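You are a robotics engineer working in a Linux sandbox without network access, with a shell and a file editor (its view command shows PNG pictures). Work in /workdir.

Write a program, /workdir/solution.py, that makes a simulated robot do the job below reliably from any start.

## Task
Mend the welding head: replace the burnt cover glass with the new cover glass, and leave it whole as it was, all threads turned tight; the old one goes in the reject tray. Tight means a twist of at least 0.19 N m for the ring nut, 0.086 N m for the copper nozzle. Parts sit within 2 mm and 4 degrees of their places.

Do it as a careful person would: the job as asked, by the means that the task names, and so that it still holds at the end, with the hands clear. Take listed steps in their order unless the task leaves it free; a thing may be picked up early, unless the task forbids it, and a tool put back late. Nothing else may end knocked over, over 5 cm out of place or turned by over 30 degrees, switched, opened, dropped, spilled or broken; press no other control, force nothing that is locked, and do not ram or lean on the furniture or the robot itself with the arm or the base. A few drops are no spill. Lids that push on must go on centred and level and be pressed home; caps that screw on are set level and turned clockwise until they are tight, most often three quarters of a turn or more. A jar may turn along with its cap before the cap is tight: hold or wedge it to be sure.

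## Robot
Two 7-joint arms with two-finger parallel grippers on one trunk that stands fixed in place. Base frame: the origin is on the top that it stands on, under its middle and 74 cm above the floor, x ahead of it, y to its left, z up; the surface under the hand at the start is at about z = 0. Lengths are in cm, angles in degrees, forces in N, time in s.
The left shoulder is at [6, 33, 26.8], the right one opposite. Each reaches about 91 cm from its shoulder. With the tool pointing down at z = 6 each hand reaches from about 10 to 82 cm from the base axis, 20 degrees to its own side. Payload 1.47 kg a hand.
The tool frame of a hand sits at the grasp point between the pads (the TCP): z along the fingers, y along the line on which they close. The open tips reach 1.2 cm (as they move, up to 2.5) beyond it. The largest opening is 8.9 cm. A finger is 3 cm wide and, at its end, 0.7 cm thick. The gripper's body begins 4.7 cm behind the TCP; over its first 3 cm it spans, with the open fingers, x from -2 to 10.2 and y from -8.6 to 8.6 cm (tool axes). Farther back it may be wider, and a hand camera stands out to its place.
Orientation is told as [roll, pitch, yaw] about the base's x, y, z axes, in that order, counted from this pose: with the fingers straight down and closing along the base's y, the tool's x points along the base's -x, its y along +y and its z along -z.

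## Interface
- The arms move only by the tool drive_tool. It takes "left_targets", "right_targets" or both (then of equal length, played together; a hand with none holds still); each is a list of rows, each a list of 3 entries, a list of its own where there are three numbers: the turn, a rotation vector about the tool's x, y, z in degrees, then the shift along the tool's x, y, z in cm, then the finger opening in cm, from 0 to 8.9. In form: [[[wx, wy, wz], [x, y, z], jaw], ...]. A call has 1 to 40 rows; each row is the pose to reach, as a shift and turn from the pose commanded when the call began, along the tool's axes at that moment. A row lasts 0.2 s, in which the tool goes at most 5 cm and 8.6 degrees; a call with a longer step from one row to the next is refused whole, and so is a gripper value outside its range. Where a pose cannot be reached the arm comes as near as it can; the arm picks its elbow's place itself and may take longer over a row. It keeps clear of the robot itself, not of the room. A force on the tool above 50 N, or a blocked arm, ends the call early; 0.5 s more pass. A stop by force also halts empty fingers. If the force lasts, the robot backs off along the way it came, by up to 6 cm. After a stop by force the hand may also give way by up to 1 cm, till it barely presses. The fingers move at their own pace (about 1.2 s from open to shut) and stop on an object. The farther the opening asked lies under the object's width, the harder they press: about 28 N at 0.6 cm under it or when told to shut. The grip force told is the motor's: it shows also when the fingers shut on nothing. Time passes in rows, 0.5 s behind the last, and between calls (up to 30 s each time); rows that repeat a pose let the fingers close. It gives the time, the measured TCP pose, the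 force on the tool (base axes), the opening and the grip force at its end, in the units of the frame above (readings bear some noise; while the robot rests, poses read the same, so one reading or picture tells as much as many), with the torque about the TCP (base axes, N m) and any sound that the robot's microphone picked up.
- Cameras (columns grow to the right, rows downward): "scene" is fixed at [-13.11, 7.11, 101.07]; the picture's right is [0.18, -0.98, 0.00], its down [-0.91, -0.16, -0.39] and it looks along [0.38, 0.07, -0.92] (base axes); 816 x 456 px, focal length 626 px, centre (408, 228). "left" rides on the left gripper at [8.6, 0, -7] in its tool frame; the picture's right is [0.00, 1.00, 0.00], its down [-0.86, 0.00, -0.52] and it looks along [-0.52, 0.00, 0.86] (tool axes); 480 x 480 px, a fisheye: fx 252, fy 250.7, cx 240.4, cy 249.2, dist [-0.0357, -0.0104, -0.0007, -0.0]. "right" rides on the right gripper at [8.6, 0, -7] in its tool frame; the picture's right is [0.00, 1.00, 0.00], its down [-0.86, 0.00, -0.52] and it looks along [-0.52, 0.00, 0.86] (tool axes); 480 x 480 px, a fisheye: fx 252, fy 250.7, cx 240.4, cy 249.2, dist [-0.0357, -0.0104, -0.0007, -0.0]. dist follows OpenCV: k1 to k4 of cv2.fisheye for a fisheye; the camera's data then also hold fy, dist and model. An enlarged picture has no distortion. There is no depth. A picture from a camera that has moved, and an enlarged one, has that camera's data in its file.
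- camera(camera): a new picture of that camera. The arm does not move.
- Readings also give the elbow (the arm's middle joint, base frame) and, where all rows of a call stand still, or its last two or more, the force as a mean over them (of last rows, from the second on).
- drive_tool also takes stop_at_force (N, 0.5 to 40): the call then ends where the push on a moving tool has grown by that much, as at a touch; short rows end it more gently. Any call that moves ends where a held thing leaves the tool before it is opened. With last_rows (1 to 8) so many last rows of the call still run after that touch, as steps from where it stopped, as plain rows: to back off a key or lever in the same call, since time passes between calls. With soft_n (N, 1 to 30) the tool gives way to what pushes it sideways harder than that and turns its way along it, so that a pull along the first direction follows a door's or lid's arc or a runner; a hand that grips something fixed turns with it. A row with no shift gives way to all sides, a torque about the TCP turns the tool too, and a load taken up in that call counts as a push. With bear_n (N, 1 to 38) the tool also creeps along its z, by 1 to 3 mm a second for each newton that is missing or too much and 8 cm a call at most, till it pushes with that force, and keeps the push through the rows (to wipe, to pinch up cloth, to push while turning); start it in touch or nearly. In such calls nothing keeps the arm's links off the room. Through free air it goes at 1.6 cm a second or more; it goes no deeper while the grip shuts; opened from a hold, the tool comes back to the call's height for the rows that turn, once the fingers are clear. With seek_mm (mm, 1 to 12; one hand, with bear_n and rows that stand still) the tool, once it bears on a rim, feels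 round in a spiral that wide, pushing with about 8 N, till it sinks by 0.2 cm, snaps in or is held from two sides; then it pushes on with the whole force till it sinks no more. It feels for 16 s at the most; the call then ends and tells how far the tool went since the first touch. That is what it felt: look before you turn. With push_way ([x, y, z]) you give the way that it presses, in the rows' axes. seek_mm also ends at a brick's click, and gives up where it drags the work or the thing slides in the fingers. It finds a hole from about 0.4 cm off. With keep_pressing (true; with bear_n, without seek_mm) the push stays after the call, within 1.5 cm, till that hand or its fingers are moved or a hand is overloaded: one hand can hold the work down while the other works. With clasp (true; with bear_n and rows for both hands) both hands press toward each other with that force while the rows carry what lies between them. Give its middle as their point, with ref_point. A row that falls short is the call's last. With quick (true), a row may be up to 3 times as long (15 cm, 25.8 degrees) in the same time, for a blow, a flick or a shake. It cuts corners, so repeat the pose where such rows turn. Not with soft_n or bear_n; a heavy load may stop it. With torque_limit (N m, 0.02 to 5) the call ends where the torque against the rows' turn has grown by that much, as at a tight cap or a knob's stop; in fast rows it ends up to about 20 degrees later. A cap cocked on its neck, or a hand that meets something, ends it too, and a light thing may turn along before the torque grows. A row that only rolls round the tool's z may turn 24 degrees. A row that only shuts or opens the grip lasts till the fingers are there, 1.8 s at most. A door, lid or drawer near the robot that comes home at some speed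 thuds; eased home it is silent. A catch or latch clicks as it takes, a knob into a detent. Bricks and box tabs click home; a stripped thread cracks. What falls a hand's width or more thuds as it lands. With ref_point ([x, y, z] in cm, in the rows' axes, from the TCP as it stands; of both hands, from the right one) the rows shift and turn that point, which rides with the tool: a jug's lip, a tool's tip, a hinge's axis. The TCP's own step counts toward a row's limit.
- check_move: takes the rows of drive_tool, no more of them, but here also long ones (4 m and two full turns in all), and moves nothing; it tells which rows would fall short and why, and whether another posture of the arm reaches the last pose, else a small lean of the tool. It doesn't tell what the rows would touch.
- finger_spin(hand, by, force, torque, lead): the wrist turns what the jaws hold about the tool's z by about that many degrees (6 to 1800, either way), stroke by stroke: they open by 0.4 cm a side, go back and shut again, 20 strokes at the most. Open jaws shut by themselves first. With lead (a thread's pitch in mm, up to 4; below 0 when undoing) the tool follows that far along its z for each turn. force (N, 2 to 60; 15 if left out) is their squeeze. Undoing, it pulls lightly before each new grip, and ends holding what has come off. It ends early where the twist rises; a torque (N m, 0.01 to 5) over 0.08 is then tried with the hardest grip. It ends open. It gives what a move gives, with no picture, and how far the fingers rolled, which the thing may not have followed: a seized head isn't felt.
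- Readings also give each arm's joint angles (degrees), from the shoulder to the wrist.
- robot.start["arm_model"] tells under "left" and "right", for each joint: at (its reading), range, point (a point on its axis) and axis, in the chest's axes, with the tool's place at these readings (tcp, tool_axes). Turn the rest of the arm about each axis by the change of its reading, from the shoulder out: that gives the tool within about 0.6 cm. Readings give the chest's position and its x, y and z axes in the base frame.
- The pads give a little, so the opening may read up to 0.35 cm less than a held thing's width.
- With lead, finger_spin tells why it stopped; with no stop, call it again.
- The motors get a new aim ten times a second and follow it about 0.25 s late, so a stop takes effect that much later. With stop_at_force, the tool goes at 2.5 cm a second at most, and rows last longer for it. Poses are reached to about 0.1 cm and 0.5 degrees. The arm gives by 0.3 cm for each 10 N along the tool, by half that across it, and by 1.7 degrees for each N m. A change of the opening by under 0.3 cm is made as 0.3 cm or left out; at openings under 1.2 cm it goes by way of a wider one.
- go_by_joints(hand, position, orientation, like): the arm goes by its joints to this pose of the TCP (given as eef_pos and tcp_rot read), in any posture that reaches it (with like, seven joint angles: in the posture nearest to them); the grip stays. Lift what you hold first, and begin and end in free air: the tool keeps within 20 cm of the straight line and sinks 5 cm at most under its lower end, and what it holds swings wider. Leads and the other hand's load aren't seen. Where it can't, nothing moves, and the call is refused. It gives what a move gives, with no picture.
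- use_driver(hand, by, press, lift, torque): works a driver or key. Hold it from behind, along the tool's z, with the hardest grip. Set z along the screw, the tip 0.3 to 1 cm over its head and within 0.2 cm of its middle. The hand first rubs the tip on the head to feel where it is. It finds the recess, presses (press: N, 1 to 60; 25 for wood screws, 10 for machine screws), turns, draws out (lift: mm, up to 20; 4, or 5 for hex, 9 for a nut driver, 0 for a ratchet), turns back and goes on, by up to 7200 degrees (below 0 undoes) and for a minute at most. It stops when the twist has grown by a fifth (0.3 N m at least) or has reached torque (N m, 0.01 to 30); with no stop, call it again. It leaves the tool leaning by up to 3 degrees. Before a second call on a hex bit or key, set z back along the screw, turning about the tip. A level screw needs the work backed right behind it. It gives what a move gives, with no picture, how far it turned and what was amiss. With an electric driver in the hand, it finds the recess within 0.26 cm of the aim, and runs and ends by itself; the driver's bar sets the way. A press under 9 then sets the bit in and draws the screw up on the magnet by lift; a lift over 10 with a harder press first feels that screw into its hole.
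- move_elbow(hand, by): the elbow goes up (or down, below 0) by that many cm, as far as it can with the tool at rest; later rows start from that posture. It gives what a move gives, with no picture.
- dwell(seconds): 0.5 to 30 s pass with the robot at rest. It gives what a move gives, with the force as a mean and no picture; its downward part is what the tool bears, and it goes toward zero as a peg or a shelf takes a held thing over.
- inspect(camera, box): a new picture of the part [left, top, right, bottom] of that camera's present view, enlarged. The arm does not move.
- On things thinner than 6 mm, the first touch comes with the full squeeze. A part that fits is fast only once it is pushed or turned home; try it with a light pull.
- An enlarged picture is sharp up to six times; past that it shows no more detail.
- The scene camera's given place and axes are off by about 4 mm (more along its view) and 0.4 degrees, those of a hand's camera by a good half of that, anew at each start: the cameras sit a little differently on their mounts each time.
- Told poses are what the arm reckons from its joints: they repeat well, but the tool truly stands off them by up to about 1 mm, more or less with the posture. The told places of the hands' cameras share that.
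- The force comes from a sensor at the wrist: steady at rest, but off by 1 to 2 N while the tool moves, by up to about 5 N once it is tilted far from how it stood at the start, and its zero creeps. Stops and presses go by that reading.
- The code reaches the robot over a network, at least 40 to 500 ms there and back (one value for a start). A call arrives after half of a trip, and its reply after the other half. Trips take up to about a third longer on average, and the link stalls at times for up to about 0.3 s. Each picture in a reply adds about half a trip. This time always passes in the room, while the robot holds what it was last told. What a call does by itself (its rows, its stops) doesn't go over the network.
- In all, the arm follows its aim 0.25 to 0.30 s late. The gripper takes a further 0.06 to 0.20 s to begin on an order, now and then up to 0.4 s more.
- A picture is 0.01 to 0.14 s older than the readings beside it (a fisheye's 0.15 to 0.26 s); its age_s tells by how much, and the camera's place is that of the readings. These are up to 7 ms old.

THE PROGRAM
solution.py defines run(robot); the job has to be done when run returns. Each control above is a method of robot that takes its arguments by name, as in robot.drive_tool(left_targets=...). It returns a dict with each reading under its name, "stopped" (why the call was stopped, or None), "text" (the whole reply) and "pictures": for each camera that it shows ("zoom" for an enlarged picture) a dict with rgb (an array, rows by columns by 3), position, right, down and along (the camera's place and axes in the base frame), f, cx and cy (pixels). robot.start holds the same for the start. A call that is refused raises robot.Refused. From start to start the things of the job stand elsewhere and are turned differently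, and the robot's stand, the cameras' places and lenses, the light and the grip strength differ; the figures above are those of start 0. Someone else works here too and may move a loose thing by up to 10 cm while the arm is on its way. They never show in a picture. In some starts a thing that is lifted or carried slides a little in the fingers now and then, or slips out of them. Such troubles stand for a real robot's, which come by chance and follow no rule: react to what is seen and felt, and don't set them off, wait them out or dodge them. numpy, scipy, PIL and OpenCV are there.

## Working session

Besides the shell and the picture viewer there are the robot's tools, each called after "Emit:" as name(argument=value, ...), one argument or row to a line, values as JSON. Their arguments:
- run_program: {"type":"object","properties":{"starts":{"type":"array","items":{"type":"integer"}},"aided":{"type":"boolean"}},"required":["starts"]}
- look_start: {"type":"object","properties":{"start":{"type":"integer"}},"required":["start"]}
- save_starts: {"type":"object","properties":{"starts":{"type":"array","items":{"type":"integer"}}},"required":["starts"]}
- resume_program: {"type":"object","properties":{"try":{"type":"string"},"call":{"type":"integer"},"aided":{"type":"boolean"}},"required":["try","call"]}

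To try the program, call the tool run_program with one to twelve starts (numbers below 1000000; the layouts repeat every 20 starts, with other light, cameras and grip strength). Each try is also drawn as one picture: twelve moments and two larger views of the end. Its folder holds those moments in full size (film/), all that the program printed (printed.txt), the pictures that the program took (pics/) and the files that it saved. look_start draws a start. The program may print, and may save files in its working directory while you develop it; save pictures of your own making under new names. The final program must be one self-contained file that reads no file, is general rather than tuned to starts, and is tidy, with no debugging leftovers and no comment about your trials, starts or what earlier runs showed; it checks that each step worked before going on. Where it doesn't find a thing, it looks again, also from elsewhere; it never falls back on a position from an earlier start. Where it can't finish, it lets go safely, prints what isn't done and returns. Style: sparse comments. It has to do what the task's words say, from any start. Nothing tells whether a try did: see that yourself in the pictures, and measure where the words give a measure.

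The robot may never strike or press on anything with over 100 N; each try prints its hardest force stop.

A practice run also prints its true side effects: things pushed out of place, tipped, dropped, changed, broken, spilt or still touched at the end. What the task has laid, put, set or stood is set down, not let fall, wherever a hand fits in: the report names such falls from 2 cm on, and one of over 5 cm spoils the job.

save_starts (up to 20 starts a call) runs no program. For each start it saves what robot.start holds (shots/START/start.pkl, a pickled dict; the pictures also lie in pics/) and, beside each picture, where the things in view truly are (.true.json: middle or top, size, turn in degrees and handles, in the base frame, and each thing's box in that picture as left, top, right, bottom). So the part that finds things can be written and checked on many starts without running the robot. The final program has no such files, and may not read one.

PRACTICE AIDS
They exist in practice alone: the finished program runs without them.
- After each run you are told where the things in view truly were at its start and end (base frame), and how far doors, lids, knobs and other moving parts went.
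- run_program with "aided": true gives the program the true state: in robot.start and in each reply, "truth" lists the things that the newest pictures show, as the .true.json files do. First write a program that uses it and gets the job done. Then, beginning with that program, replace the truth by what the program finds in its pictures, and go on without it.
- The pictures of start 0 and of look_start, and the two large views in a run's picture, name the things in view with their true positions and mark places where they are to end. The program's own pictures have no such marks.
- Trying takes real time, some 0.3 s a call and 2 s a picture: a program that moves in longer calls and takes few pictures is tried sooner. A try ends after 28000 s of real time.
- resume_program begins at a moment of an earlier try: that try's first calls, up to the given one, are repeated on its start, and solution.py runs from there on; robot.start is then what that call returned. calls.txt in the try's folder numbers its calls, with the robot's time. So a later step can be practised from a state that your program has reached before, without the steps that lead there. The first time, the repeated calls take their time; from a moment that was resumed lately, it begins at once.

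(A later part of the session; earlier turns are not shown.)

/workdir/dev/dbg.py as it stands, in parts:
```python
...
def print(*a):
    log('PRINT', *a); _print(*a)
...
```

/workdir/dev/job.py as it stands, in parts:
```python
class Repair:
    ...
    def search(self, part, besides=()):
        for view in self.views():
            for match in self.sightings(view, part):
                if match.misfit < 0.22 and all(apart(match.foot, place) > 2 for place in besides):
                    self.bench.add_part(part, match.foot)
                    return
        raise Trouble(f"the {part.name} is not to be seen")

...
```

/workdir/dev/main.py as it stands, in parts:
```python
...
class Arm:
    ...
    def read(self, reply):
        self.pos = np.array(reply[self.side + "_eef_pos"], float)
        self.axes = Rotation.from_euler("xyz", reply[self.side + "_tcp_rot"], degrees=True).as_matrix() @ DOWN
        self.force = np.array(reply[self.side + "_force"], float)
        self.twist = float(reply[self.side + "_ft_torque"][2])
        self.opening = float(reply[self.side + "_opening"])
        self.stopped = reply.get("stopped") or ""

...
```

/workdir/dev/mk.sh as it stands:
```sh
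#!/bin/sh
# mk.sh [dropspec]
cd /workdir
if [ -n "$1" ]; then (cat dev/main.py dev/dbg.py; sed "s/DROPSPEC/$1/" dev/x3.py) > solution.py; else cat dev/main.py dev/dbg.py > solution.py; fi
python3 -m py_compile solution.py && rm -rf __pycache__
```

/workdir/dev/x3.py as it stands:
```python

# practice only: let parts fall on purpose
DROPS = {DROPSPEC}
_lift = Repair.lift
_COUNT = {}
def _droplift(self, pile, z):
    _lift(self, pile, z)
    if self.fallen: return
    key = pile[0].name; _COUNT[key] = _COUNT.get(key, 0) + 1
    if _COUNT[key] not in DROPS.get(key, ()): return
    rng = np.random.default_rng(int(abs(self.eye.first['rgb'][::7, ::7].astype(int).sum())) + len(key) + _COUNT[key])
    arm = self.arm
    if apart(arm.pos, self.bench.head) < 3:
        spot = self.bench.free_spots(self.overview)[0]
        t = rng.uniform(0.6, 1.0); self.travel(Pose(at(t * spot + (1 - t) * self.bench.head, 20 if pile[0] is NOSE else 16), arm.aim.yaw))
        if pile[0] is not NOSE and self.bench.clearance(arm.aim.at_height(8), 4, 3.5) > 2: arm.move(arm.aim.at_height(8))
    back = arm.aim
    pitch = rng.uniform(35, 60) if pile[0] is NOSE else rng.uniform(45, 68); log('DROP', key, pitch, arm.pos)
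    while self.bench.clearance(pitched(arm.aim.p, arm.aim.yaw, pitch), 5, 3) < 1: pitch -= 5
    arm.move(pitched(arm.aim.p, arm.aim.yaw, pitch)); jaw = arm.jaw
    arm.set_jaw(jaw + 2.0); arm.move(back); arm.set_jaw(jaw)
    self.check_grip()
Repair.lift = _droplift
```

Emit:
run_program(
  starts=[60,61,62,63,64,65,66,67,68,69,70,71],
)

```text
start 60: the program ran to its end; ended at 349 s after 218 calls; force stops 0; side effects: none; picture: runs/032_start60/film.png
truly, at the start (base frame, cm): new cover glass middle [27.6, -2.0, 0.8], turned -42.0 degrees; nose cone middle [22.0, 20.0, 11.4], turned -90.0 degrees; spatter shield middle [22.0, 20.0, 13.9], turned -90.0 degrees; ring nut middle [22.0, 20.0, 9.0], turned -90.0 degrees; copper nozzle middle [22.0, 20.0, 15.8], turned -90.0 degrees; reject tray top [16.8, -1.2, 0.4], turned -73.0 degrees; leaflet middle [44.4, 20.9, 13.3], turned -82.0 degrees; reject tray middle [16.8, -1.2, 1.3], turned -73.0 degrees; bench bin middle [53.0, 62.0, 4.3], turned -90.0 degrees
truly, at the end (base frame, cm): new cover glass middle [22.0, 20.0, 7.7], turned -45.0 degrees; nose cone middle [22.1, 20.0, 11.4], turned -91.0 degrees; spatter shield middle [22.1, 20.0, 13.9], turned -91.0 degrees; ring nut middle [22.0, 20.0, 9.0], turned -120.0 degrees; copper nozzle middle [22.1, 20.0, 15.8], turned -91.0 degrees; burnt cover glass middle [16.8, -1.3, 1.2], turned -45.0 degrees; reject tray top [16.9, -1.2, 0.4], turned -73.0 degrees; leaflet middle [44.4, 20.9, 13.3], turned -82.0 degrees; reject tray middle [16.9, -1.2, 1.3], turned -73.0 degrees
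The cover glass is replaced and the ring nut is tight.

start 61: the program ran to its end; ended at 337 s after 231 calls; force stops 0; side effects: none; picture: runs/032_start61/film.png
truly, at the start (base frame, cm): new cover glass middle [17.8, -18.8, 0.8], turned 64.0 degrees; nose cone middle [27.0, 10.0, 11.4], turned -90.0 degrees; spatter shield middle [27.0, 10.0, 13.9], turned -90.0 degrees; ring nut middle [27.0, 10.0, 9.0], turned -90.0 degrees; copper nozzle middle [27.0, 10.0, 15.8], turned -90.0 degrees; reject tray top [33.3, -10.7, 0.4], turned -154.0 degrees; leaflet middle [53.9, 11.2, 13.3], turned -97.0 degrees; reject tray middle [33.3, -10.7, 1.3], turned -154.0 degrees
truly, at the end (base frame, cm): new cover glass middle [27.0, 10.0, 7.7], turned -74.0 degrees; nose cone middle [27.0, 10.0, 11.4], turned -90.0 degrees; spatter shield middle [27.0, 10.0, 13.9], turned -90.0 degrees; ring nut middle [27.0, 10.0, 9.0], turned -119.0 degrees; copper nozzle middle [27.0, 10.0, 15.8], turned -90.0 degrees; burnt cover glass middle [33.2, -10.6, 1.2], turned -75.0 degrees; reject tray top [33.3, -10.6, 0.4], turned -154.0 degrees; leaflet middle [53.9, 11.2, 13.3], turned -97.0 degrees; reject tray middle [33.3, -10.6, 1.3], turned -154.0 degrees
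Trying again: the new glass slipped out of the fingers
The cover glass is replaced and the ring nut is tight.

start 62: the program ran to its end; ended at 381 s after 230 calls; force stops 0; side effects: none; picture: runs/032_start62/film.png
truly, at the start (base frame, cm): new cover glass middle [12.1, 0.9, 0.8], turned 85.0 degrees; nose cone middle [27.0, 25.0, 11.4], turned -90.0 degrees; spatter shield middle [27.0, 25.0, 13.9], turned -90.0 degrees; ring nut middle [27.0, 25.0, 9.0], turned -90.0 degrees; copper nozzle middle [27.0, 25.0, 15.8], turned -90.0 degrees; reject tray top [21.6, 7.5, 0.4], turned -84.0 degrees; leaflet middle [51.1, 30.2, 13.3], turned -71.0 degrees; reject tray middle [21.6, 7.5, 1.3], turned -84.0 degrees
truly, at the end (base frame, cm): new cover glass middle [27.0, 25.0, 7.7], turned -95.0 degrees; nose cone middle [27.0, 25.0, 11.4], turned -91.0 degrees; spatter shield middle [27.0, 25.0, 13.9], turned -91.0 degrees; ring nut middle [27.0, 25.0, 9.0], turned -118.0 degrees; copper nozzle middle [27.0, 25.0, 15.8], turned -91.0 degrees; burnt cover glass middle [21.6, 7.3, 1.2], turned -90.0 degrees; reject tray top [21.6, 7.6, 0.4], turned -84.0 degrees; leaflet middle [51.1, 30.2, 13.3], turned -71.0 degrees; reject tray middle [21.6, 7.6, 1.3], turned -84.0 degrees
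The cover glass is replaced and the ring nut is tight.

start 63: the program ran to its end; ended at 378 s after 215 calls; force stops 0; side effects: none; picture: runs/032_start63/film.png
truly, at the start (base frame, cm): new cover glass middle [32.3, -8.3, 0.8], turned -50.0 degrees; nose cone middle [27.0, 10.0, 11.4], turned -90.0 degrees; spatter shield middle [27.0, 10.0, 13.9], turned -90.0 degrees; ring nut middle [27.0, 10.0, 9.0], turned -90.0 degrees; copper nozzle middle [27.0, 10.0, 15.8], turned -90.0 degrees; reject tray top [13.9, 3.6, 0.4], turned 126.0 degrees; leaflet middle [53.7, 14.1, 13.3], turned -103.0 degrees
truly, at the end (base frame, cm): new cover glass middle [27.0, 10.0, 7.7], turned -7.0 degrees; nose cone middle [27.0, 10.0, 11.4], turned -90.0 degrees; spatter shield middle [27.0, 10.0, 13.9], turned -90.0 degrees; ring nut middle [27.0, 10.0, 9.0], turned -118.0 degrees; copper nozzle middle [27.0, 10.0, 15.8], turned -90.0 degrees; burnt cover glass middle [14.1, 3.9, 1.2], turned 120.0 degrees; reject tray top [14.0, 3.6, 0.4], turned 126.0 degrees; reject tray middle [14.0, 3.6, 1.3], turned 126.0 degrees; leaflet middle [53.7, 14.1, 13.3], turned -103.0 degrees
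The cover glass is replaced and the ring nut is tight.

start 64: the program ran to its end; ended at 366 s after 233 calls; force stops 0; side effects: none; picture: runs/032_start64/film.png
truly, at the start (base frame, cm): new cover glass middle [18.9, 13.5, 0.8], turned -150.0 degrees; nose cone middle [27.0, 25.0, 11.4], turned -90.0 degrees; spatter shield middle [27.0, 25.0, 13.9], turned -90.0 degrees; ring nut middle [27.0, 25.0, 9.0], turned -90.0 degrees; copper nozzle middle [27.0, 25.0, 15.8], turned -90.0 degrees; reject tray top [24.5, -0.7, 0.4], turned -75.0 degrees; leaflet middle [54.3, 28.8, 13.3], turned -94.0 degrees; reject tray middle [24.5, -0.7, 1.3], turned -75.0 degrees; bench bin middle [58.0, 67.0, 4.3], turned -90.0 degrees
truly, at the end (base frame, cm): new cover glass middle [27.0, 25.0, 7.7], turned -153.0 degrees; nose cone middle [27.0, 24.9, 11.4], turned -91.0 degrees; spatter shield middle [27.0, 24.9, 13.9], turned -91.0 degrees; ring nut middle [27.0, 25.0, 9.0], turned -119.0 degrees; copper nozzle middle [27.0, 24.9, 15.8], turned -91.0 degrees; burnt cover glass middle [24.4, -0.9, 1.2], turned -90.0 degrees; reject tray top [24.5, -0.7, 0.4], turned -75.0 degrees; leaflet middle [54.3, 28.8, 13.3], turned -94.0 degrees; reject tray middle [24.5, -0.7, 1.3], turned -75.0 degrees
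Trying again: the new glass is not between the fingers
The cover glass is replaced and the ring nut is tight.

start 65: the program ran to its end; ended at 283 s after 219 calls; force stops 0; side effects: none; picture: runs/032_start65/film.png
truly, at the start (base frame, cm): new cover glass middle [24.7, -6.4, 0.8], turned 96.0 degrees; nose cone middle [27.0, 10.0, 11.4], turned -90.0 degrees; spatter shield middle [27.0, 10.0, 13.9], turned -90.0 degrees; ring nut middle [27.0, 10.0, 9.0], turned -90.0 degrees; copper nozzle middle [27.0, 10.0, 15.8], turned -90.0 degrees; reject tray top [26.4, -18.7, 0.4], turned -56.0 degrees; leaflet middle [52.1, 14.0, 13.3], turned -74.0 degrees; reject tray middle [26.4, -18.7, 1.3], turned -56.0 degrees
truly, at the end (base frame, cm): new cover glass middle [27.0, 10.0, 7.7], turned 141.0 degrees; nose cone middle [27.0, 9.9, 11.4], turned -91.0 degrees; spatter shield middle [27.0, 9.9, 13.9], turned -91.0 degrees; ring nut middle [27.0, 10.0, 9.0], turned -117.0 degrees; copper nozzle middle [27.0, 9.9, 15.8], turned -91.0 degrees; burnt cover glass middle [26.6, -18.6, 1.2], turned -91.0 degrees; reject tray top [26.4, -18.7, 0.4], turned -56.0 degrees; leaflet middle [52.1, 14.0, 13.3], turned -74.0 degrees; reject tray middle [26.4, -18.7, 1.3], turned -56.0 degrees
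The cover glass is replaced and the ring nut is tight.

start 66: the program ran to its end; ended at 277 s after 221 calls; force stops 0; side effects: none; picture: runs/032_start66/film.png
truly, at the start (base frame, cm): new cover glass middle [32.1, -13.7, 0.8], turned -53.0 degrees; nose cone middle [27.0, 10.0, 11.4], turned -90.0 degrees; spatter shield middle [27.0, 10.0, 13.9], turned -90.0 degrees; ring nut middle [27.0, 10.0, 9.0], turned -90.0 degrees; copper nozzle middle [27.0, 10.0, 15.8], turned -90.0 degrees; reject tray top [17.9, -12.1, 0.4], turned -80.0 degrees; leaflet middle [51.9, 5.0, 13.3], turned -100.0 degrees; reject tray middle [17.9, -12.1, 1.3], turned -80.0 degrees
truly, at the end (base frame, cm): new cover glass middle [27.0, 10.0, 7.7], turned -44.0 degrees; nose cone middle [27.0, 9.9, 11.4], turned -91.0 degrees; spatter shield middle [27.0, 9.9, 13.9], turned -91.0 degrees; ring nut middle [27.0, 10.0, 9.0], turned -120.0 degrees; copper nozzle middle [27.0, 9.9, 15.8], turned -91.0 degrees; burnt cover glass middle [18.1, -12.2, 1.2], turned -90.0 degrees; reject tray top [17.9, -12.1, 0.4], turned -80.0 degrees; leaflet middle [51.9, 5.0, 13.3], turned -100.0 degrees; reject tray middle [17.9, -12.1, 1.3], turned -80.0 degrees
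The cover glass is replaced and the ring nut is tight.

start 67: the program ran to its end; ended at 358 s after 242 calls; force stops 0; side effects: none; picture: runs/032_start67/film.png
truly, at the start (base frame, cm): new cover glass middle [39.8, 0.4, 0.8], turned 147.0 degrees; nose cone middle [32.0, 20.0, 11.4], turned -90.0 degrees; spatter shield middle [32.0, 20.0, 13.9], turned -90.0 degrees; ring nut middle [32.0, 20.0, 9.0], turned -90.0 degrees; copper nozzle middle [32.0, 20.0, 15.8], turned -90.0 degrees; reject tray top [40.9, -13.4, 0.4], turned -86.0 degrees; reject tray middle [40.9, -13.4, 1.3], turned -86.0 degrees; leaflet middle [62.2, 27.5, 13.3], turned -87.0 degrees
truly, at the end (base frame, cm): new cover glass middle [32.0, 20.0, 7.7], turned 150.0 degrees; nose cone middle [32.0, 20.0, 11.4], turned -104.0 degrees; spatter shield middle [32.0, 20.0, 13.9], turned -104.0 degrees; ring nut middle [32.0, 20.0, 9.0], turned -133.0 degrees; copper nozzle middle [32.0, 20.0, 15.8], turned -104.0 degrees; burnt cover glass middle [40.8, -13.4, 1.2], turned -91.0 degrees; reject tray top [40.9, -13.4, 0.4], turned -86.0 degrees; leaflet middle [62.2, 27.5, 13.3], turned -87.0 degrees
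Trying again: the new glass does not go home
The cover glass is replaced and the ring nut is tight.

start 68: the program ran to its end; ended at 330 s after 215 calls; force stops 0; side effects: none; picture: runs/032_start68/film.png
truly, at the start (base frame, cm): new cover glass middle [19.5, 7.0, 0.8], turned 64.0 degrees; nose cone middle [27.0, 25.0, 11.4], turned -90.0 degrees; spatter shield middle [27.0, 25.0, 13.9], turned -90.0 degrees; ring nut middle [27.0, 25.0, 9.0], turned -90.0 degrees; copper nozzle middle [27.0, 25.0, 15.8], turned -90.0 degrees; reject tray top [30.7, 2.8, 0.4], turned -36.0 degrees; reject tray middle [30.7, 2.8, 1.3], turned -36.0 degrees; leaflet middle [52.9, 18.0, 13.3], turned -99.0 degrees
truly, at the end (base frame, cm): new cover glass middle [27.0, 25.0, 7.7], turned 99.0 degrees; nose cone middle [27.0, 25.0, 11.4], turned -91.0 degrees; spatter shield middle [27.0, 25.0, 13.9], turned -91.0 degrees; ring nut middle [27.0, 25.0, 9.0], turned -119.0 degrees; copper nozzle middle [27.0, 25.0, 15.8], turned -91.0 degrees; burnt cover glass middle [30.9, 2.9, 1.2], turned -91.0 degrees; reject tray top [30.7, 2.8, 0.4], turned -36.0 degrees; leaflet middle [52.9, 18.0, 13.3], turned -99.0 degrees; reject tray middle [30.7, 2.8, 1.3], turned -36.0 degrees
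The cover glass is replaced and the ring nut is tight.

start 69: the program ran to its end; ended at 318 s after 221 calls; force stops 0; side effects: none; picture: runs/032_start69/film.png
truly, at the start (base frame, cm): new cover glass middle [33.6, -9.4, 0.8], turned 35.0 degrees; nose cone middle [27.0, 10.0, 11.4], turned -90.0 degrees; spatter shield middle [27.0, 10.0, 13.9], turned -90.0 degrees; ring nut middle [27.0, 10.0, 9.0], turned -90.0 degrees; copper nozzle middle [27.0, 10.0, 15.8], turned -90.0 degrees; reject tray top [17.1, -13.3, 0.4], turned -123.0 degrees; leaflet middle [53.3, -2.3, 13.3], turned -86.0 degrees
truly, at the end (base frame, cm): new cover glass middle [27.0, 10.0, 7.7], turned 46.0 degrees; nose cone middle [27.0, 10.0, 11.4], turned -90.0 degrees; spatter shield middle [27.0, 10.0, 13.9], turned -90.0 degrees; ring nut middle [27.0, 10.0, 9.0], turned 140.0 degrees; copper nozzle middle [27.0, 10.0, 15.8], turned -90.0 degrees; burnt cover glass middle [17.2, -13.4, 1.2], turned -103.0 degrees; reject tray top [17.1, -13.3, 0.4], turned -123.0 degrees; leaflet middle [53.3, -2.3, 13.3], turned -86.0 degrees; reject tray middle [17.1, -13.3, 1.3], turned -123.0 degrees
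The cover glass is replaced and the ring nut is tight.

start 70: the program ran to its end; ended at 277 s after 258 calls; force stops 0; side effects: none; picture: runs/032_start70/film.png
truly, at the start (base frame, cm): new cover glass middle [29.9, -11.0, 0.8], turned -23.0 degrees; nose cone middle [22.0, 10.0, 11.4], turned -90.0 degrees; spatter shield middle [22.0, 10.0, 13.9], turned -90.0 degrees; ring nut middle [22.0, 10.0, 9.0], turned -90.0 degrees; copper nozzle middle [22.0, 10.0, 15.8], turned -90.0 degrees; reject tray top [13.7, -17.8, 0.4], turned -72.0 degrees; leaflet middle [48.5, 17.2, 13.3], turned -103.0 degrees
truly, at the end (base frame, cm): new cover glass middle [22.0, 10.0, 7.7], turned -23.0 degrees; nose cone middle [22.0, 10.0, 11.4], turned -90.0 degrees; spatter shield middle [22.0, 10.0, 13.9], turned -90.0 degrees; ring nut middle [22.0, 10.0, 9.0], turned -119.0 degrees; copper nozzle middle [22.0, 10.0, 15.8], turned -90.0 degrees; burnt cover glass middle [13.9, -17.8, 1.2], turned -74.0 degrees; reject tray top [13.8, -17.7, 0.4], turned -72.0 degrees; leaflet middle [48.5, 17.2, 13.3], turned -103.0 degrees; reject tray middle [13.8, -17.7, 1.3], turned -72.0 degrees
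The cover glass is replaced and the ring nut is tight.

start 71: the program ran to its end; ended at 274 s after 217 calls; force stops 0; side effects: none; picture: runs/032_start71/film.png
truly, at the start (base frame, cm): new cover glass middle [29.4, -2.0, 0.8], turned 177.0 degrees; nose cone middle [27.0, 10.0, 11.4], turned -90.0 degrees; spatter shield middle [27.0, 10.0, 13.9], turned -90.0 degrees; ring nut middle [27.0, 10.0, 9.0], turned -90.0 degrees; copper nozzle middle [27.0, 10.0, 15.8], turned -90.0 degrees; reject tray top [17.9, -12.7, 0.4], turned 73.0 degrees; leaflet middle [51.3, 10.5, 13.3], turned -102.0 degrees; bench bin middle [58.0, 52.0, 4.3], turned -90.0 degrees
truly, at the end (base frame, cm): new cover glass middle [27.0, 10.0, 7.7], turned -135.0 degrees; nose cone middle [27.0, 10.0, 11.4], turned -92.0 degrees; spatter shield middle [27.0, 10.0, 13.9], turned -92.0 degrees; ring nut middle [27.0, 10.0, 9.0], turned -120.0 degrees; copper nozzle middle [27.0, 10.0, 15.8], turned -91.0 degrees; burnt cover glass middle [18.0, -12.6, 1.2], turned -91.0 degrees; reject tray top [17.9, -12.7, 0.4], turned 73.0 degrees; leaflet middle [51.3, 10.5, 13.3], turned -102.0 degrees; reject tray middle [17.9, -12.7, 1.3], turned 73.0 degrees
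The cover glass is replaced and the ring nut is tight.
```

```bash
cd /workdir; tail -48 runs/032_start69/calls.txt | cut -c1-170; ls runs/032_start69
```

```text
174 238.7 s drive_tool
175 241.6 s drive_tool
176 243.7 s drive_tool
177 245.4 s drive_tool
178 246.7 s drive_tool
179 249.0 s drive_tool
180 250.8 s drive_tool
181 252.8 s drive_tool
182 254.6 s drive_tool
183 255.8 s drive_tool
184 256.9 s drive_tool
185 258.9 s drive_tool
186 260.8 s drive_tool
187 263.3 s drive_tool
188 264.6 s drive_tool
189 266.6 s drive_tool
190 268.5 s drive_tool
191 270.6 s drive_tool
192 271.6 s drive_tool
193 273.7 s drive_tool
194 275.5 s drive_tool
195 277.7 s drive_tool
196 279.3 s drive_tool
197 281.4 s drive_tool
198 283.2 s drive_tool
199 285.4 s drive_tool
200 287.1 s drive_tool
201 289.1 s drive_tool
202 291.0 s drive_tool
203 293.0 s drive_tool
204 294.2 s drive_tool
205 296.3 s drive_tool
206 298.3 s drive_tool
207 300.3 s drive_tool
208 301.9 s drive_tool
209 303.0 s drive_tool
210 305.0 s drive_tool
211 306.8 s drive_tool
212 307.7 s drive_tool
213 308.6 s drive_tool
214 309.9 s drive_tool
215 311.5 s drive_tool
216 313.2 s drive_tool
217 314.3 s drive_tool
218 314.5 s check_move
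219 315.5 s drive_tool
220 315.7 s inspect
221 317.6 s drive_tool
calls.txt
film
film.png
pics
printed.txt
solution.py
```

View /workdir/runs/032_start69/film.png

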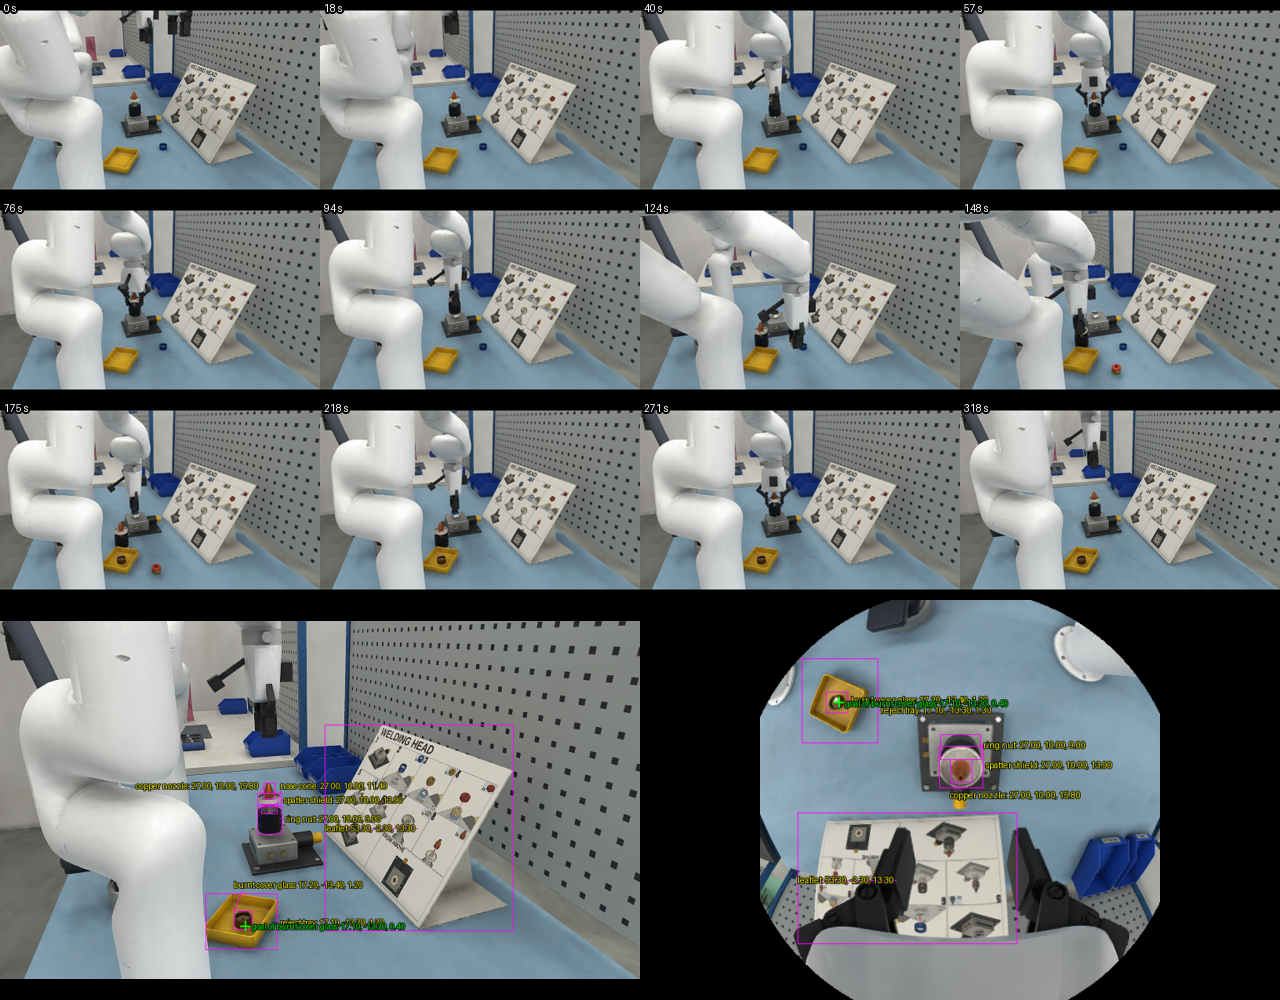

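```bash
cd /workdir; dev/mk.sh
```

```text
(no output)
```

Emit:
run_program(
  starts=[69,67,64,72,73,74,75,76,77,78,79,94],
  aided=true,
)

```text
start 69: the program ran to its end; ended at 333 s after 238 calls; force stops 0; side effects: none; picture: runs/033_start69/film.png
truly, at the start (base frame, cm): new cover glass middle [33.6, -9.4, 0.8], turned 35.0 degrees; nose cone middle [27.0, 10.0, 11.4], turned -90.0 degrees; spatter shield middle [27.0, 10.0, 13.9], turned -90.0 degrees; ring nut middle [27.0, 10.0, 9.0], turned -90.0 degrees; copper nozzle middle [27.0, 10.0, 15.8], turned -90.0 degrees; reject tray top [17.1, -13.3, 0.4], turned -123.0 degrees; leaflet middle [53.3, -2.3, 13.3], turned -86.0 degrees
truly, at the end (base frame, cm): new cover glass middle [27.0, 10.0, 7.7], turned 38.0 degrees; nose cone middle [27.0, 10.1, 11.4], turned -92.0 degrees; spatter shield middle [27.0, 10.0, 13.9], turned -92.0 degrees; ring nut middle [27.0, 10.0, 9.0], turned 140.0 degrees; copper nozzle middle [27.0, 10.0, 15.8], turned -92.0 degrees; burnt cover glass middle [17.2, -13.4, 1.2], turned -92.0 degrees; reject tray top [17.1, -13.3, 0.4], turned -123.0 degrees; leaflet middle [53.3, -2.3, 13.3], turned -86.0 degrees; reject tray middle [17.1, -13.3, 1.3], turned -123.0 degrees
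The cover glass is replaced and the ring nut is tight.
t 332.8 calls 238

start 67: the program ran to its end; ended at 319 s after 219 calls; force stops 0; side effects: none; picture: runs/033_start67/film.png
truly, at the start (base frame, cm): new cover glass middle [39.8, 0.4, 0.8], turned 147.0 degrees; nose cone middle [32.0, 20.0, 11.4], turned -90.0 degrees; spatter shield middle [32.0, 20.0, 13.9], turned -90.0 degrees; ring nut middle [32.0, 20.0, 9.0], turned -90.0 degrees; copper nozzle middle [32.0, 20.0, 15.8], turned -90.0 degrees; reject tray top [40.9, -13.4, 0.4], turned -86.0 degrees; reject tray middle [40.9, -13.4, 1.3], turned -86.0 degrees; leaflet middle [62.2, 27.5, 13.3], turned -87.0 degrees
truly, at the end (base frame, cm): new cover glass middle [32.0, 20.0, 7.7], turned 147.0 degrees; nose cone middle [32.0, 20.0, 11.4], turned -106.0 degrees; spatter shield middle [32.0, 20.0, 13.9], turned -106.0 degrees; ring nut middle [32.0, 20.0, 9.0], turned -135.0 degrees; copper nozzle middle [32.0, 20.0, 15.8], turned -106.0 degrees; burnt cover glass middle [40.9, -13.4, 1.2], turned -100.0 degrees; reject tray top [40.9, -13.4, 0.4], turned -86.0 degrees; leaflet middle [62.2, 27.5, 13.3], turned -87.0 degrees
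The cover glass is replaced and the ring nut is tight.
t 318.4 calls 219

start 64: the program ran to its end; ended at 345 s after 214 calls; force stops 0; side effects: none; picture: runs/033_start64/film.png
truly, at the start (base frame, cm): new cover glass middle [18.9, 13.5, 0.8], turned -150.0 degrees; nose cone middle [27.0, 25.0, 11.4], turned -90.0 degrees; spatter shield middle [27.0, 25.0, 13.9], turned -90.0 degrees; ring nut middle [27.0, 25.0, 9.0], turned -90.0 degrees; copper nozzle middle [27.0, 25.0, 15.8], turned -90.0 degrees; reject tray top [24.5, -0.7, 0.4], turned -75.0 degrees; leaflet middle [54.3, 28.8, 13.3], turned -94.0 degrees; reject tray middle [24.5, -0.7, 1.3], turned -75.0 degrees; bench bin middle [58.0, 67.0, 4.3], turned -90.0 degrees
truly, at the end (base frame, cm): new cover glass middle [27.0, 25.0, 7.7], turned -150.0 degrees; nose cone middle [27.0, 25.0, 11.4], turned -106.0 degrees; spatter shield middle [27.0, 25.0, 13.9], turned -106.0 degrees; ring nut middle [27.0, 25.0, 9.0], turned -135.0 degrees; copper nozzle middle [27.0, 25.0, 15.8], turned -106.0 degrees; burnt cover glass middle [24.4, -0.5, 1.2], turned -89.0 degrees; reject tray top [24.5, -0.7, 0.4], turned -75.0 degrees; leaflet middle [54.3, 28.8, 13.3], turned -94.0 degrees; reject tray middle [24.5, -0.7, 1.3], turned -75.0 degrees
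The cover glass is replaced and the ring nut is tight.
t 345.3 calls 214

start 72: the program ran to its end; ended at 285 s after 221 calls; force stops 0; side effects: none; picture: runs/033_start72/film.png
truly, at the start (base frame, cm): new cover glass middle [17.3, 15.8, 0.8], turned -164.0 degrees; nose cone middle [27.0, 25.0, 11.4], turned -90.0 degrees; spatter shield middle [27.0, 25.0, 13.9], turned -90.0 degrees; ring nut middle [27.0, 25.0, 9.0], turned -90.0 degrees; copper nozzle middle [27.0, 25.0, 15.8], turned -90.0 degrees; reject tray top [29.9, 3.6, 0.4], turned 62.0 degrees; leaflet middle [52.8, 21.3, 13.3], turned -79.0 degrees; reject tray middle [29.9, 3.6, 1.3], turned 62.0 degrees
truly, at the end (base frame, cm): new cover glass middle [27.0, 25.0, 7.7], turned -164.0 degrees; nose cone middle [27.0, 25.0, 11.4], turned -89.0 degrees; spatter shield middle [27.0, 25.0, 13.9], turned -89.0 degrees; ring nut middle [27.0, 25.0, 9.0], turned -121.0 degrees; copper nozzle middle [27.0, 25.0, 15.8], turned -89.0 degrees; burnt cover glass middle [30.0, 3.8, 1.2], turned -106.0 degrees; reject tray top [29.9, 3.6, 0.4], turned 62.0 degrees; leaflet middle [52.8, 21.3, 13.3], turned -79.0 degrees; reject tray middle [29.9, 3.6, 1.3], turned 62.0 degrees
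The cover glass is replaced and the ring nut is tight.
t 284.7 calls 221

start 73: the program ran to its end; ended at 274 s after 212 calls; force stops 0; side effects: none; picture: runs/033_start73/film.png
truly, at the start (base frame, cm): new cover glass middle [23.2, 10.2, 0.8], turned -129.0 degrees; nose cone middle [27.0, 20.0, 11.4], turned -90.0 degrees; spatter shield middle [27.0, 20.0, 13.9], turned -90.0 degrees; ring nut middle [27.0, 20.0, 9.0], turned -90.0 degrees; copper nozzle middle [27.0, 20.0, 15.8], turned -90.0 degrees; reject tray top [31.9, -1.4, 0.4], turned -116.0 degrees; leaflet middle [51.4, 11.7, 13.3], turned -85.0 degrees; reject tray middle [31.9, -1.4, 1.3], turned -116.0 degrees
truly, at the end (base frame, cm): new cover glass middle [27.0, 20.0, 7.7], turned -163.0 degrees; nose cone middle [27.1, 20.0, 11.4], turned -91.0 degrees; spatter shield middle [27.1, 20.0, 13.9], turned -91.0 degrees; ring nut middle [27.0, 20.0, 9.0], turned -118.0 degrees; copper nozzle middle [27.1, 20.0, 15.8], turned -91.0 degrees; burnt cover glass middle [32.1, -1.4, 1.2], turned -120.0 degrees; reject tray top [31.9, -1.4, 0.4], turned -116.0 degrees; leaflet middle [51.4, 11.7, 13.3], turned -85.0 degrees; reject tray middle [31.9, -1.4, 1.3], turned -116.0 degrees
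The cover glass is replaced and the ring nut is tight.
t 273.9 calls 212

start 74: the program ran to its end; ended at 345 s after 272 calls; force stops 0; side effects: none; picture: runs/033_start74/film.png
truly, at the start (base frame, cm): new cover glass middle [4.6, 10.3, 0.8], turned 76.0 degrees; nose cone middle [12.0, 20.0, 11.4], turned -90.0 degrees; spatter shield middle [12.0, 20.0, 13.9], turned -90.0 degrees; ring nut middle [12.0, 20.0, 9.0], turned -90.0 degrees; copper nozzle middle [12.0, 20.0, 15.8], turned -90.0 degrees; reject tray top [12.6, 0.5, 0.4], turned -90.0 degrees; leaflet middle [38.3, 17.9, 13.3], turned -94.0 degrees; bench bin middle [43.0, 62.0, 4.3], turned -90.0 degrees; reject tray middle [12.6, 0.5, 1.3], turned -90.0 degrees; bench bin middle [43.0, 78.0, 4.3], turned -93.0 degrees
truly, at the end (base frame, cm): new cover glass middle [12.0, 20.0, 7.7], turned -179.0 degrees; nose cone middle [12.0, 20.1, 11.4], turned -105.0 degrees; spatter shield middle [12.0, 20.1, 13.9], turned -105.0 degrees; ring nut middle [12.0, 20.0, 9.0], turned -100.0 degrees; copper nozzle middle [12.0, 20.1, 15.8], turned -105.0 degrees; burnt cover glass middle [12.5, 0.6, 1.2], turned 74.0 degrees; reject tray top [12.6, 0.5, 0.4], turned -90.0 degrees; leaflet middle [38.3, 17.9, 13.3], turned -94.0 degrees; reject tray middle [12.6, 0.5, 1.3], turned -90.0 degrees
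The cover glass is replaced and the ring nut is tight.
t 344.6 calls 272

start 75: the program ran to its end; ended at 297 s after 220 calls; force stops 0; side effects: none; picture: runs/033_start75/film.png
truly, at the start (base frame, cm): new cover glass middle [15.2, -8.7, 0.8], turned -114.0 degrees; nose cone middle [27.0, 10.0, 11.4], turned -90.0 degrees; spatter shield middle [27.0, 10.0, 13.9], turned -90.0 degrees; ring nut middle [27.0, 10.0, 9.0], turned -90.0 degrees; copper nozzle middle [27.0, 10.0, 15.8], turned -90.0 degrees; reject tray top [30.2, -9.7, 0.4], turned 36.0 degrees; leaflet middle [56.7, 9.0, 13.3], turned -88.0 degrees; reject tray middle [30.2, -9.7, 1.3], turned 36.0 degrees
truly, at the end (base frame, cm): new cover glass middle [27.0, 10.0, 7.7], turned -110.0 degrees; nose cone middle [27.0, 10.0, 11.4], turned -93.0 degrees; spatter shield middle [27.0, 10.0, 13.9], turned -93.0 degrees; ring nut middle [27.0, 10.0, 9.0], turned 133.0 degrees; copper nozzle middle [27.0, 10.0, 15.8], turned -93.0 degrees; burnt cover glass middle [30.4, -9.8, 1.2], turned -91.0 degrees; reject tray top [30.2, -9.7, 0.4], turned 36.0 degrees; reject tray middle [30.2, -9.7, 1.3], turned 36.0 degrees; leaflet middle [56.7, 9.0, 13.3], turned -88.0 degrees
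The cover glass is replaced and the ring nut is tight.
t 297.3 calls 220

start 76: the program ran to its end; ended at 338 s after 250 calls; force stops 0; side effects: none; picture: runs/033_start76/film.png
truly, at the start (base frame, cm): new cover glass middle [16.0, -10.6, 0.8], turned 113.0 degrees; nose cone middle [32.0, 15.0, 11.4], turned -90.0 degrees; spatter shield middle [32.0, 15.0, 13.9], turned -90.0 degrees; ring nut middle [32.0, 15.0, 9.0], turned -90.0 degrees; copper nozzle middle [32.0, 15.0, 15.8], turned -90.0 degrees; reject tray top [37.0, -3.9, 0.4], turned -125.0 degrees; leaflet middle [58.8, 12.4, 13.3], turned -91.0 degrees; reject tray middle [37.0, -3.9, 1.3], turned -125.0 degrees
truly, at the end (base frame, cm): new cover glass middle [32.0, 15.0, 7.7], turned 89.0 degrees; nose cone middle [32.0, 15.0, 11.4], turned -90.0 degrees; spatter shield middle [32.0, 15.0, 13.9], turned -90.0 degrees; ring nut middle [32.0, 15.0, 9.0], turned -116.0 degrees; copper nozzle middle [32.0, 15.0, 15.8], turned -90.0 degrees; burnt cover glass middle [37.1, -4.1, 1.2], turned -90.0 degrees; reject tray top [37.0, -3.9, 0.4], turned -125.0 degrees; leaflet middle [58.8, 12.4, 13.3], turned -91.0 degrees; reject tray middle [37.0, -3.9, 1.3], turned -125.0 degrees
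Trying again: the new glass is not between the fingers
The cover glass is replaced and the ring nut is tight.
t 338.0 calls 250

start 77: the program ran to its end; ended at 314 s after 228 calls; force stops 0; side effects: none; picture: runs/033_start77/film.png
truly, at the start (base frame, cm): new cover glass middle [18.1, 5.2, 0.8], turned -49.0 degrees; nose cone middle [22.0, 20.0, 11.4], turned -90.0 degrees; spatter shield middle [22.0, 20.0, 13.9], turned -90.0 degrees; ring nut middle [22.0, 20.0, 9.0], turned -90.0 degrees; copper nozzle middle [22.0, 20.0, 15.8], turned -90.0 degrees; reject tray top [24.4, -9.4, 0.4], turned 125.0 degrees; leaflet middle [44.4, 29.9, 13.3], turned -81.0 degrees; bench bin middle [53.0, 62.0, 4.3], turned -90.0 degrees; reject tray middle [24.4, -9.4, 1.3], turned 125.0 degrees
truly, at the end (base frame, cm): nose cone middle [22.1, 20.0, 11.4], turned -109.0 degrees; spatter shield middle [22.1, 20.0, 13.9], turned -109.0 degrees; ring nut middle [22.0, 20.0, 9.0], turned -136.0 degrees; copper nozzle middle [22.1, 20.0, 15.8], turned -109.0 degrees; burnt cover glass middle [24.4, -9.4, 1.2], turned -98.0 degrees; reject tray top [24.4, -9.4, 0.4], turned 125.0 degrees; leaflet middle [44.4, 29.9, 13.3], turned -81.0 degrees; reject tray middle [24.4, -9.4, 1.3], turned 125.0 degrees
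Trying again: the nose slipped out of the fingers
The cover glass is replaced and the ring nut is tight.
t 313.5 calls 228

start 78: the program ran to its end; ended at 381 s after 271 calls; force stops 0; side effects: none; picture: runs/033_start78/film.png
truly, at the start (base frame, cm): new cover glass middle [3.5, -7.9, 0.8], turned -82.0 degrees; nose cone middle [17.0, 20.0, 11.4], turned -90.0 degrees; spatter shield middle [17.0, 20.0, 13.9], turned -90.0 degrees; ring nut middle [17.0, 20.0, 9.0], turned -90.0 degrees; copper nozzle middle [17.0, 20.0, 15.8], turned -90.0 degrees; reject tray top [27.8, -10.0, 0.4], turned -79.0 degrees; leaflet middle [41.2, 27.1, 13.3], turned -80.0 degrees; reject tray middle [27.8, -10.0, 1.3], turned -79.0 degrees; bench bin middle [48.0, 62.0, 4.3], turned -90.0 degrees
truly, at the end (base frame, cm): new cover glass middle [17.0, 20.0, 7.7], turned -158.0 degrees; nose cone middle [17.0, 20.0, 11.4], turned -89.0 degrees; spatter shield middle [17.0, 20.0, 13.9], turned -89.0 degrees; ring nut middle [17.0, 20.0, 9.0], turned -130.0 degrees; copper nozzle middle [17.0, 20.0, 15.8], turned -89.0 degrees; burnt cover glass middle [28.0, -9.8, 1.2], turned -90.0 degrees; reject tray top [27.8, -9.9, 0.4], turned -79.0 degrees; leaflet middle [41.2, 27.1, 13.3], turned -80.0 degrees; reject tray middle [27.8, -9.9, 1.3], turned -79.0 degrees
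The cover glass is replaced and the ring nut is tight.
t 380.5 calls 271

start 79: the program ran to its end; ended at 283 s after 222 calls; force stops 0; side effects: none; picture: runs/033_start79/film.png
truly, at the start (base frame, cm): new cover glass middle [37.2, -2.9, 0.8], turned -74.0 degrees; nose cone middle [32.0, 20.0, 11.4], turned -90.0 degrees; spatter shield middle [32.0, 20.0, 13.9], turned -90.0 degrees; ring nut middle [32.0, 20.0, 9.0], turned -90.0 degrees; copper nozzle middle [32.0, 20.0, 15.8], turned -90.0 degrees; reject tray top [38.6, -13.3, 0.4], turned -97.0 degrees; leaflet middle [54.8, 23.2, 13.3], turned -100.0 degrees; reject tray middle [38.6, -13.3, 1.3], turned -97.0 degrees
truly, at the end (base frame, cm): new cover glass middle [32.0, 20.0, 7.7], turned 15.0 degrees; nose cone middle [32.0, 20.1, 11.4], turned -90.0 degrees; spatter shield middle [32.0, 20.1, 13.9], turned -90.0 degrees; ring nut middle [32.0, 20.0, 9.0], turned -118.0 degrees; copper nozzle middle [32.0, 20.1, 15.8], turned -90.0 degrees; burnt cover glass middle [38.8, -13.3, 1.2], turned -90.0 degrees; reject tray top [38.6, -13.3, 0.4], turned -97.0 degrees; leaflet middle [54.8, 23.2, 13.3], turned -100.0 degrees; reject tray middle [38.6, -13.3, 1.3], turned -97.0 degrees
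The cover glass is replaced and the ring nut is tight.
t 282.5 calls 222

start 94: the program ran to its end; ended at 352 s after 271 calls; force stops 0; side effects: none; picture: runs/033_start94/film.png
truly, at the start (base frame, cm): new cover glass middle [4.6, 10.3, 0.8], turned 76.0 degrees; nose cone middle [12.0, 20.0, 11.4], turned -90.0 degrees; spatter shield middle [12.0, 20.0, 13.9], turned -90.0 degrees; ring nut middle [12.0, 20.0, 9.0], turned -90.0 degrees; copper nozzle middle [12.0, 20.0, 15.8], turned -90.0 degrees; reject tray top [12.6, 0.5, 0.4], turned -90.0 degrees; leaflet middle [38.3, 17.9, 13.3], turned -94.0 degrees; bench bin middle [43.0, 62.0, 4.3], turned -90.0 degrees
truly, at the end (base frame, cm): nose cone middle [12.0, 20.1, 11.4], turned -105.0 degrees; spatter shield middle [12.0, 20.1, 13.9], turned -105.0 degrees; ring nut middle [12.0, 20.0, 9.0], turned -98.0 degrees; copper nozzle middle [12.0, 20.1, 15.8], turned -105.0 degrees; burnt cover glass middle [12.9, 0.6, 1.2], turned 75.0 degrees; reject tray top [12.6, 0.5, 0.4], turned -90.0 degrees; leaflet middle [38.3, 17.9, 13.3], turned -94.0 degrees; reject tray middle [12.6, 0.5, 1.3], turned -90.0 degrees
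The cover glass is replaced and the ring nut is tight.
t 351.6 calls 271
```

```bash
cd /workdir; cat > dev/C.py <<'E'
import sys,re,glob,numpy as np
for d in sorted(glob.glob(f'/workdir/runs/{sys.argv[1]}_*')):
    L=open(d+'/log.txt').read().split('\n'); st={}; head=None; T=[]; F=[]; snd=set(); tight=False
    for l in L:
        m=re.match(r'\s*\* (.*?) (\[.*\]) tilt (\S+)',l)
        if m:
            st[m.group(1)]=(np.array(eval(m.group(2))),float(m.group(3)))
            if head is None and m.group(1)=='ring nut': head=st['ring nut'][0][:2]
        if '> tighten_nut' in l: tight=True
        m=re.search(r'F=(\[.*?\]) T=(\S+)',l)
        if m:
            F.append(np.linalg.norm(eval(m.group(1))))
            if tight: T.append(float(m.group(2)))
        m=re.search(r'(sound|heard|thud|crack|click)[^/]*',l)
        if m: snd.add(m.group(0)[:50])
    want={'new cover glass':7.7,'gas ring':8.7,'seal ring':9.7,'ring nut':9.0,'nose cone':11.4,'copper nozzle':15.8}
    out=[f"{k.split()[0]} {np.hypot(*(st[k][0][:2]-head)):.2f}/{st[k][0][2]-z:+.1f}/{st[k][1]:.0f}" for k,z in want.items() if k in st]
    print(d[-8:],' '.join(out),'T',max(T,default=0),'F',round(max(F),1),snd or '', 'seeks',sum('seek' in l or 'felt' in l or 'first touch' in l for l in L))
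E
python3 dev/C.py 033; for s in 76 77; do python3 - $s <<'E'
import sys
L=open(f'/workdir/runs/033_start{sys.argv[1]}/log.txt').read().split('\n')
i=[k for k,l in enumerate(L) if 'PRINT Trying' in l][0]
print('\n'.join(l[:170] for l in L[i-9:i+1]))
E
done
```

```text
_start64 new 0.00/+0.0/0 gas 0.10/+0.0/0 seal 0.00/+0.0/0 ring 0.00/+0.0/0 nose 0.00/+0.0/0 copper 0.00/+0.0/0 T 0.35 F 6.9  seeks 0
_start67 new 0.00/+0.0/0 gas 0.10/+0.0/0 seal 0.10/+0.0/0 ring 0.00/+0.0/0 nose 0.00/+0.0/0 copper 0.00/+0.0/0 T 0.34 F 4.6  seeks 0
_start69 new 0.00/+0.0/0 gas 0.10/+0.0/0 seal 0.10/+0.0/0 ring 0.00/+0.0/0 nose 0.10/+0.0/0 copper 0.00/+0.0/0 T 0.37 F 9.0  seeks 2
_start72 new 0.00/+0.0/0 gas 0.10/+0.0/0 seal 0.10/+0.0/0 ring 0.00/+0.0/0 nose 0.00/+0.0/0 copper 0.00/+0.0/0 T 0.35 F 6.7  seeks 1
_start73 new 0.00/+0.0/0 gas 0.00/+0.0/0 seal 0.10/+0.0/0 ring 0.00/+0.0/0 nose 0.10/+0.0/0 copper 0.10/+0.0/0 T 0.31 F 2.8  seeks 0
_start74 new 0.00/+0.0/0 gas 0.10/+0.0/0 seal 0.10/+0.0/0 ring 0.00/+0.0/0 nose 0.10/+0.0/0 copper 0.10/+0.0/0 T 0.32 F 3.6  seeks 1
_start75 new 0.00/+0.0/0 gas 0.10/+0.0/0 seal 0.10/+0.0/0 ring 0.00/+0.0/0 nose 0.00/+0.0/0 copper 0.00/+0.0/0 T 0.63 F 5.6  seeks 1
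_start76 new 0.00/+0.0/0 gas 0.10/+0.0/0 seal 0.10/+0.0/0 ring 0.00/+0.0/0 nose 0.00/+0.0/0 copper 0.00/+0.0/0 T 0.31 F 5.9  seeks 0
_start77 new 0.00/+0.0/0 gas 0.10/+0.0/0 seal 0.10/+0.0/0 ring 0.00/+0.0/0 nose 0.10/+0.0/0 copper 0.10/+0.0/0 T 0.33 F 4.2  seeks 1
_start78 new 0.00/+0.0/0 gas 0.10/+0.0/0 seal 0.10/+0.0/0 ring 0.00/+0.0/0 nose 0.00/+0.0/0 copper 0.00/+0.0/0 T 0.33 F 4.3  seeks 0
_start79 new 0.00/+0.0/0 gas 0.10/+0.0/0 seal 0.10/+0.0/0 ring 0.00/+0.0/0 nose 0.10/+0.0/0 copper 0.10/+0.0/0 T 0.33 F 6.1  seeks 1
_start94 new 0.00/+0.0/0 gas 0.10/+0.0/0 seal 0.10/+0.0/0 ring 0.00/+0.0/0 nose 0.10/+0.0/0 copper 0.10/+0.0/0 T 0.32 F 3.9  seeks 1
      standing new glass [ 16.  -10.6   0. ]
< close_in  = [ 16.  -10.6   0. ]
> pick ((new glass), [ 16.  -10.6   0. ])
    [139] t=178.9 n=2 p=[15.93, -10.68, 6.9] rpy=[-0.1, 0.1, -0.3] F=[0.3, -0.3, -0.1] T=0.0 o=4.21 g=0.1 
        * new cover glass [17.6, -6.0, 0.8] tilt 0 yaw 111.0
    [140] t=181.0 n=7 p=[15.91, -10.6, 3.39] rpy=[-0.1, 0.1, -0.3] F=[0.3, 0.0, 0.0] T=0.0 o=4.21 g=0.0 
        * new cover glass [19.0, -2.1, 0.8] tilt 0 yaw 118.0
    [141] t=182.3 n=1 p=[15.91, -10.6, 3.39] rpy=[0.0, 0.1, -0.3] F=[0.3, -0.3, -0.1] T=-0.01 o=2.28 g=0.0 
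    [142] t=183.6 n=1 p=[15.91, -10.6, 3.39] rpy=[0.0, 0.1, -0.3] F=[0.3, -0.3, 0.0] T=-0.01 o=4.21 g=0.0 
PRINT Trying again: the new glass is not between the fingers
    [163] t=214.5 n=3 p=[30.93, -0.03, 9.56] rpy=[-0.4, 0.0, -0.1] F=[-0.1, 0.4, -0.3] T=0.01 o=6.23 g=0.0 
    [164] t=216.6 n=7 p=[30.92, -0.03, 6.09] rpy=[-0.3, -0.1, -0.1] F=[-0.2, 0.1, 0.3] T=0.0 o=6.23 g=0.0 
    [165] t=218.6 n=1 p=[30.91, -0.02, 6.1] rpy=[-0.3, -0.1, -0.1] F=[-0.1, 0.4, 0.4] T=0.0 o=5.08 g=27.1 
    [166] t=219.9 n=5 p=[30.84, -0.02, 14.16] rpy=[-0.5, -0.1, 0.0] F=[-0.2, 0.0, -0.2] T=0.0 o=4.49 g=0.0 stopped in row 5 (right hand): the held thing left the tool; th
        * nose cone [30.9, -1.4, 3.8] tilt 0 yaw -94.0
        * spatter shield [30.9, -1.4, 6.3] tilt 0 yaw -94.0
        * ring nut [30.9, -1.4, 2.3] tilt 0 yaw -126.0
        * copper nozzle [30.9, -1.4, 8.1] tilt 0 yaw -94.0
> lose ((nose))
PRINT Trying again: the nose slipped out of the fingers
```

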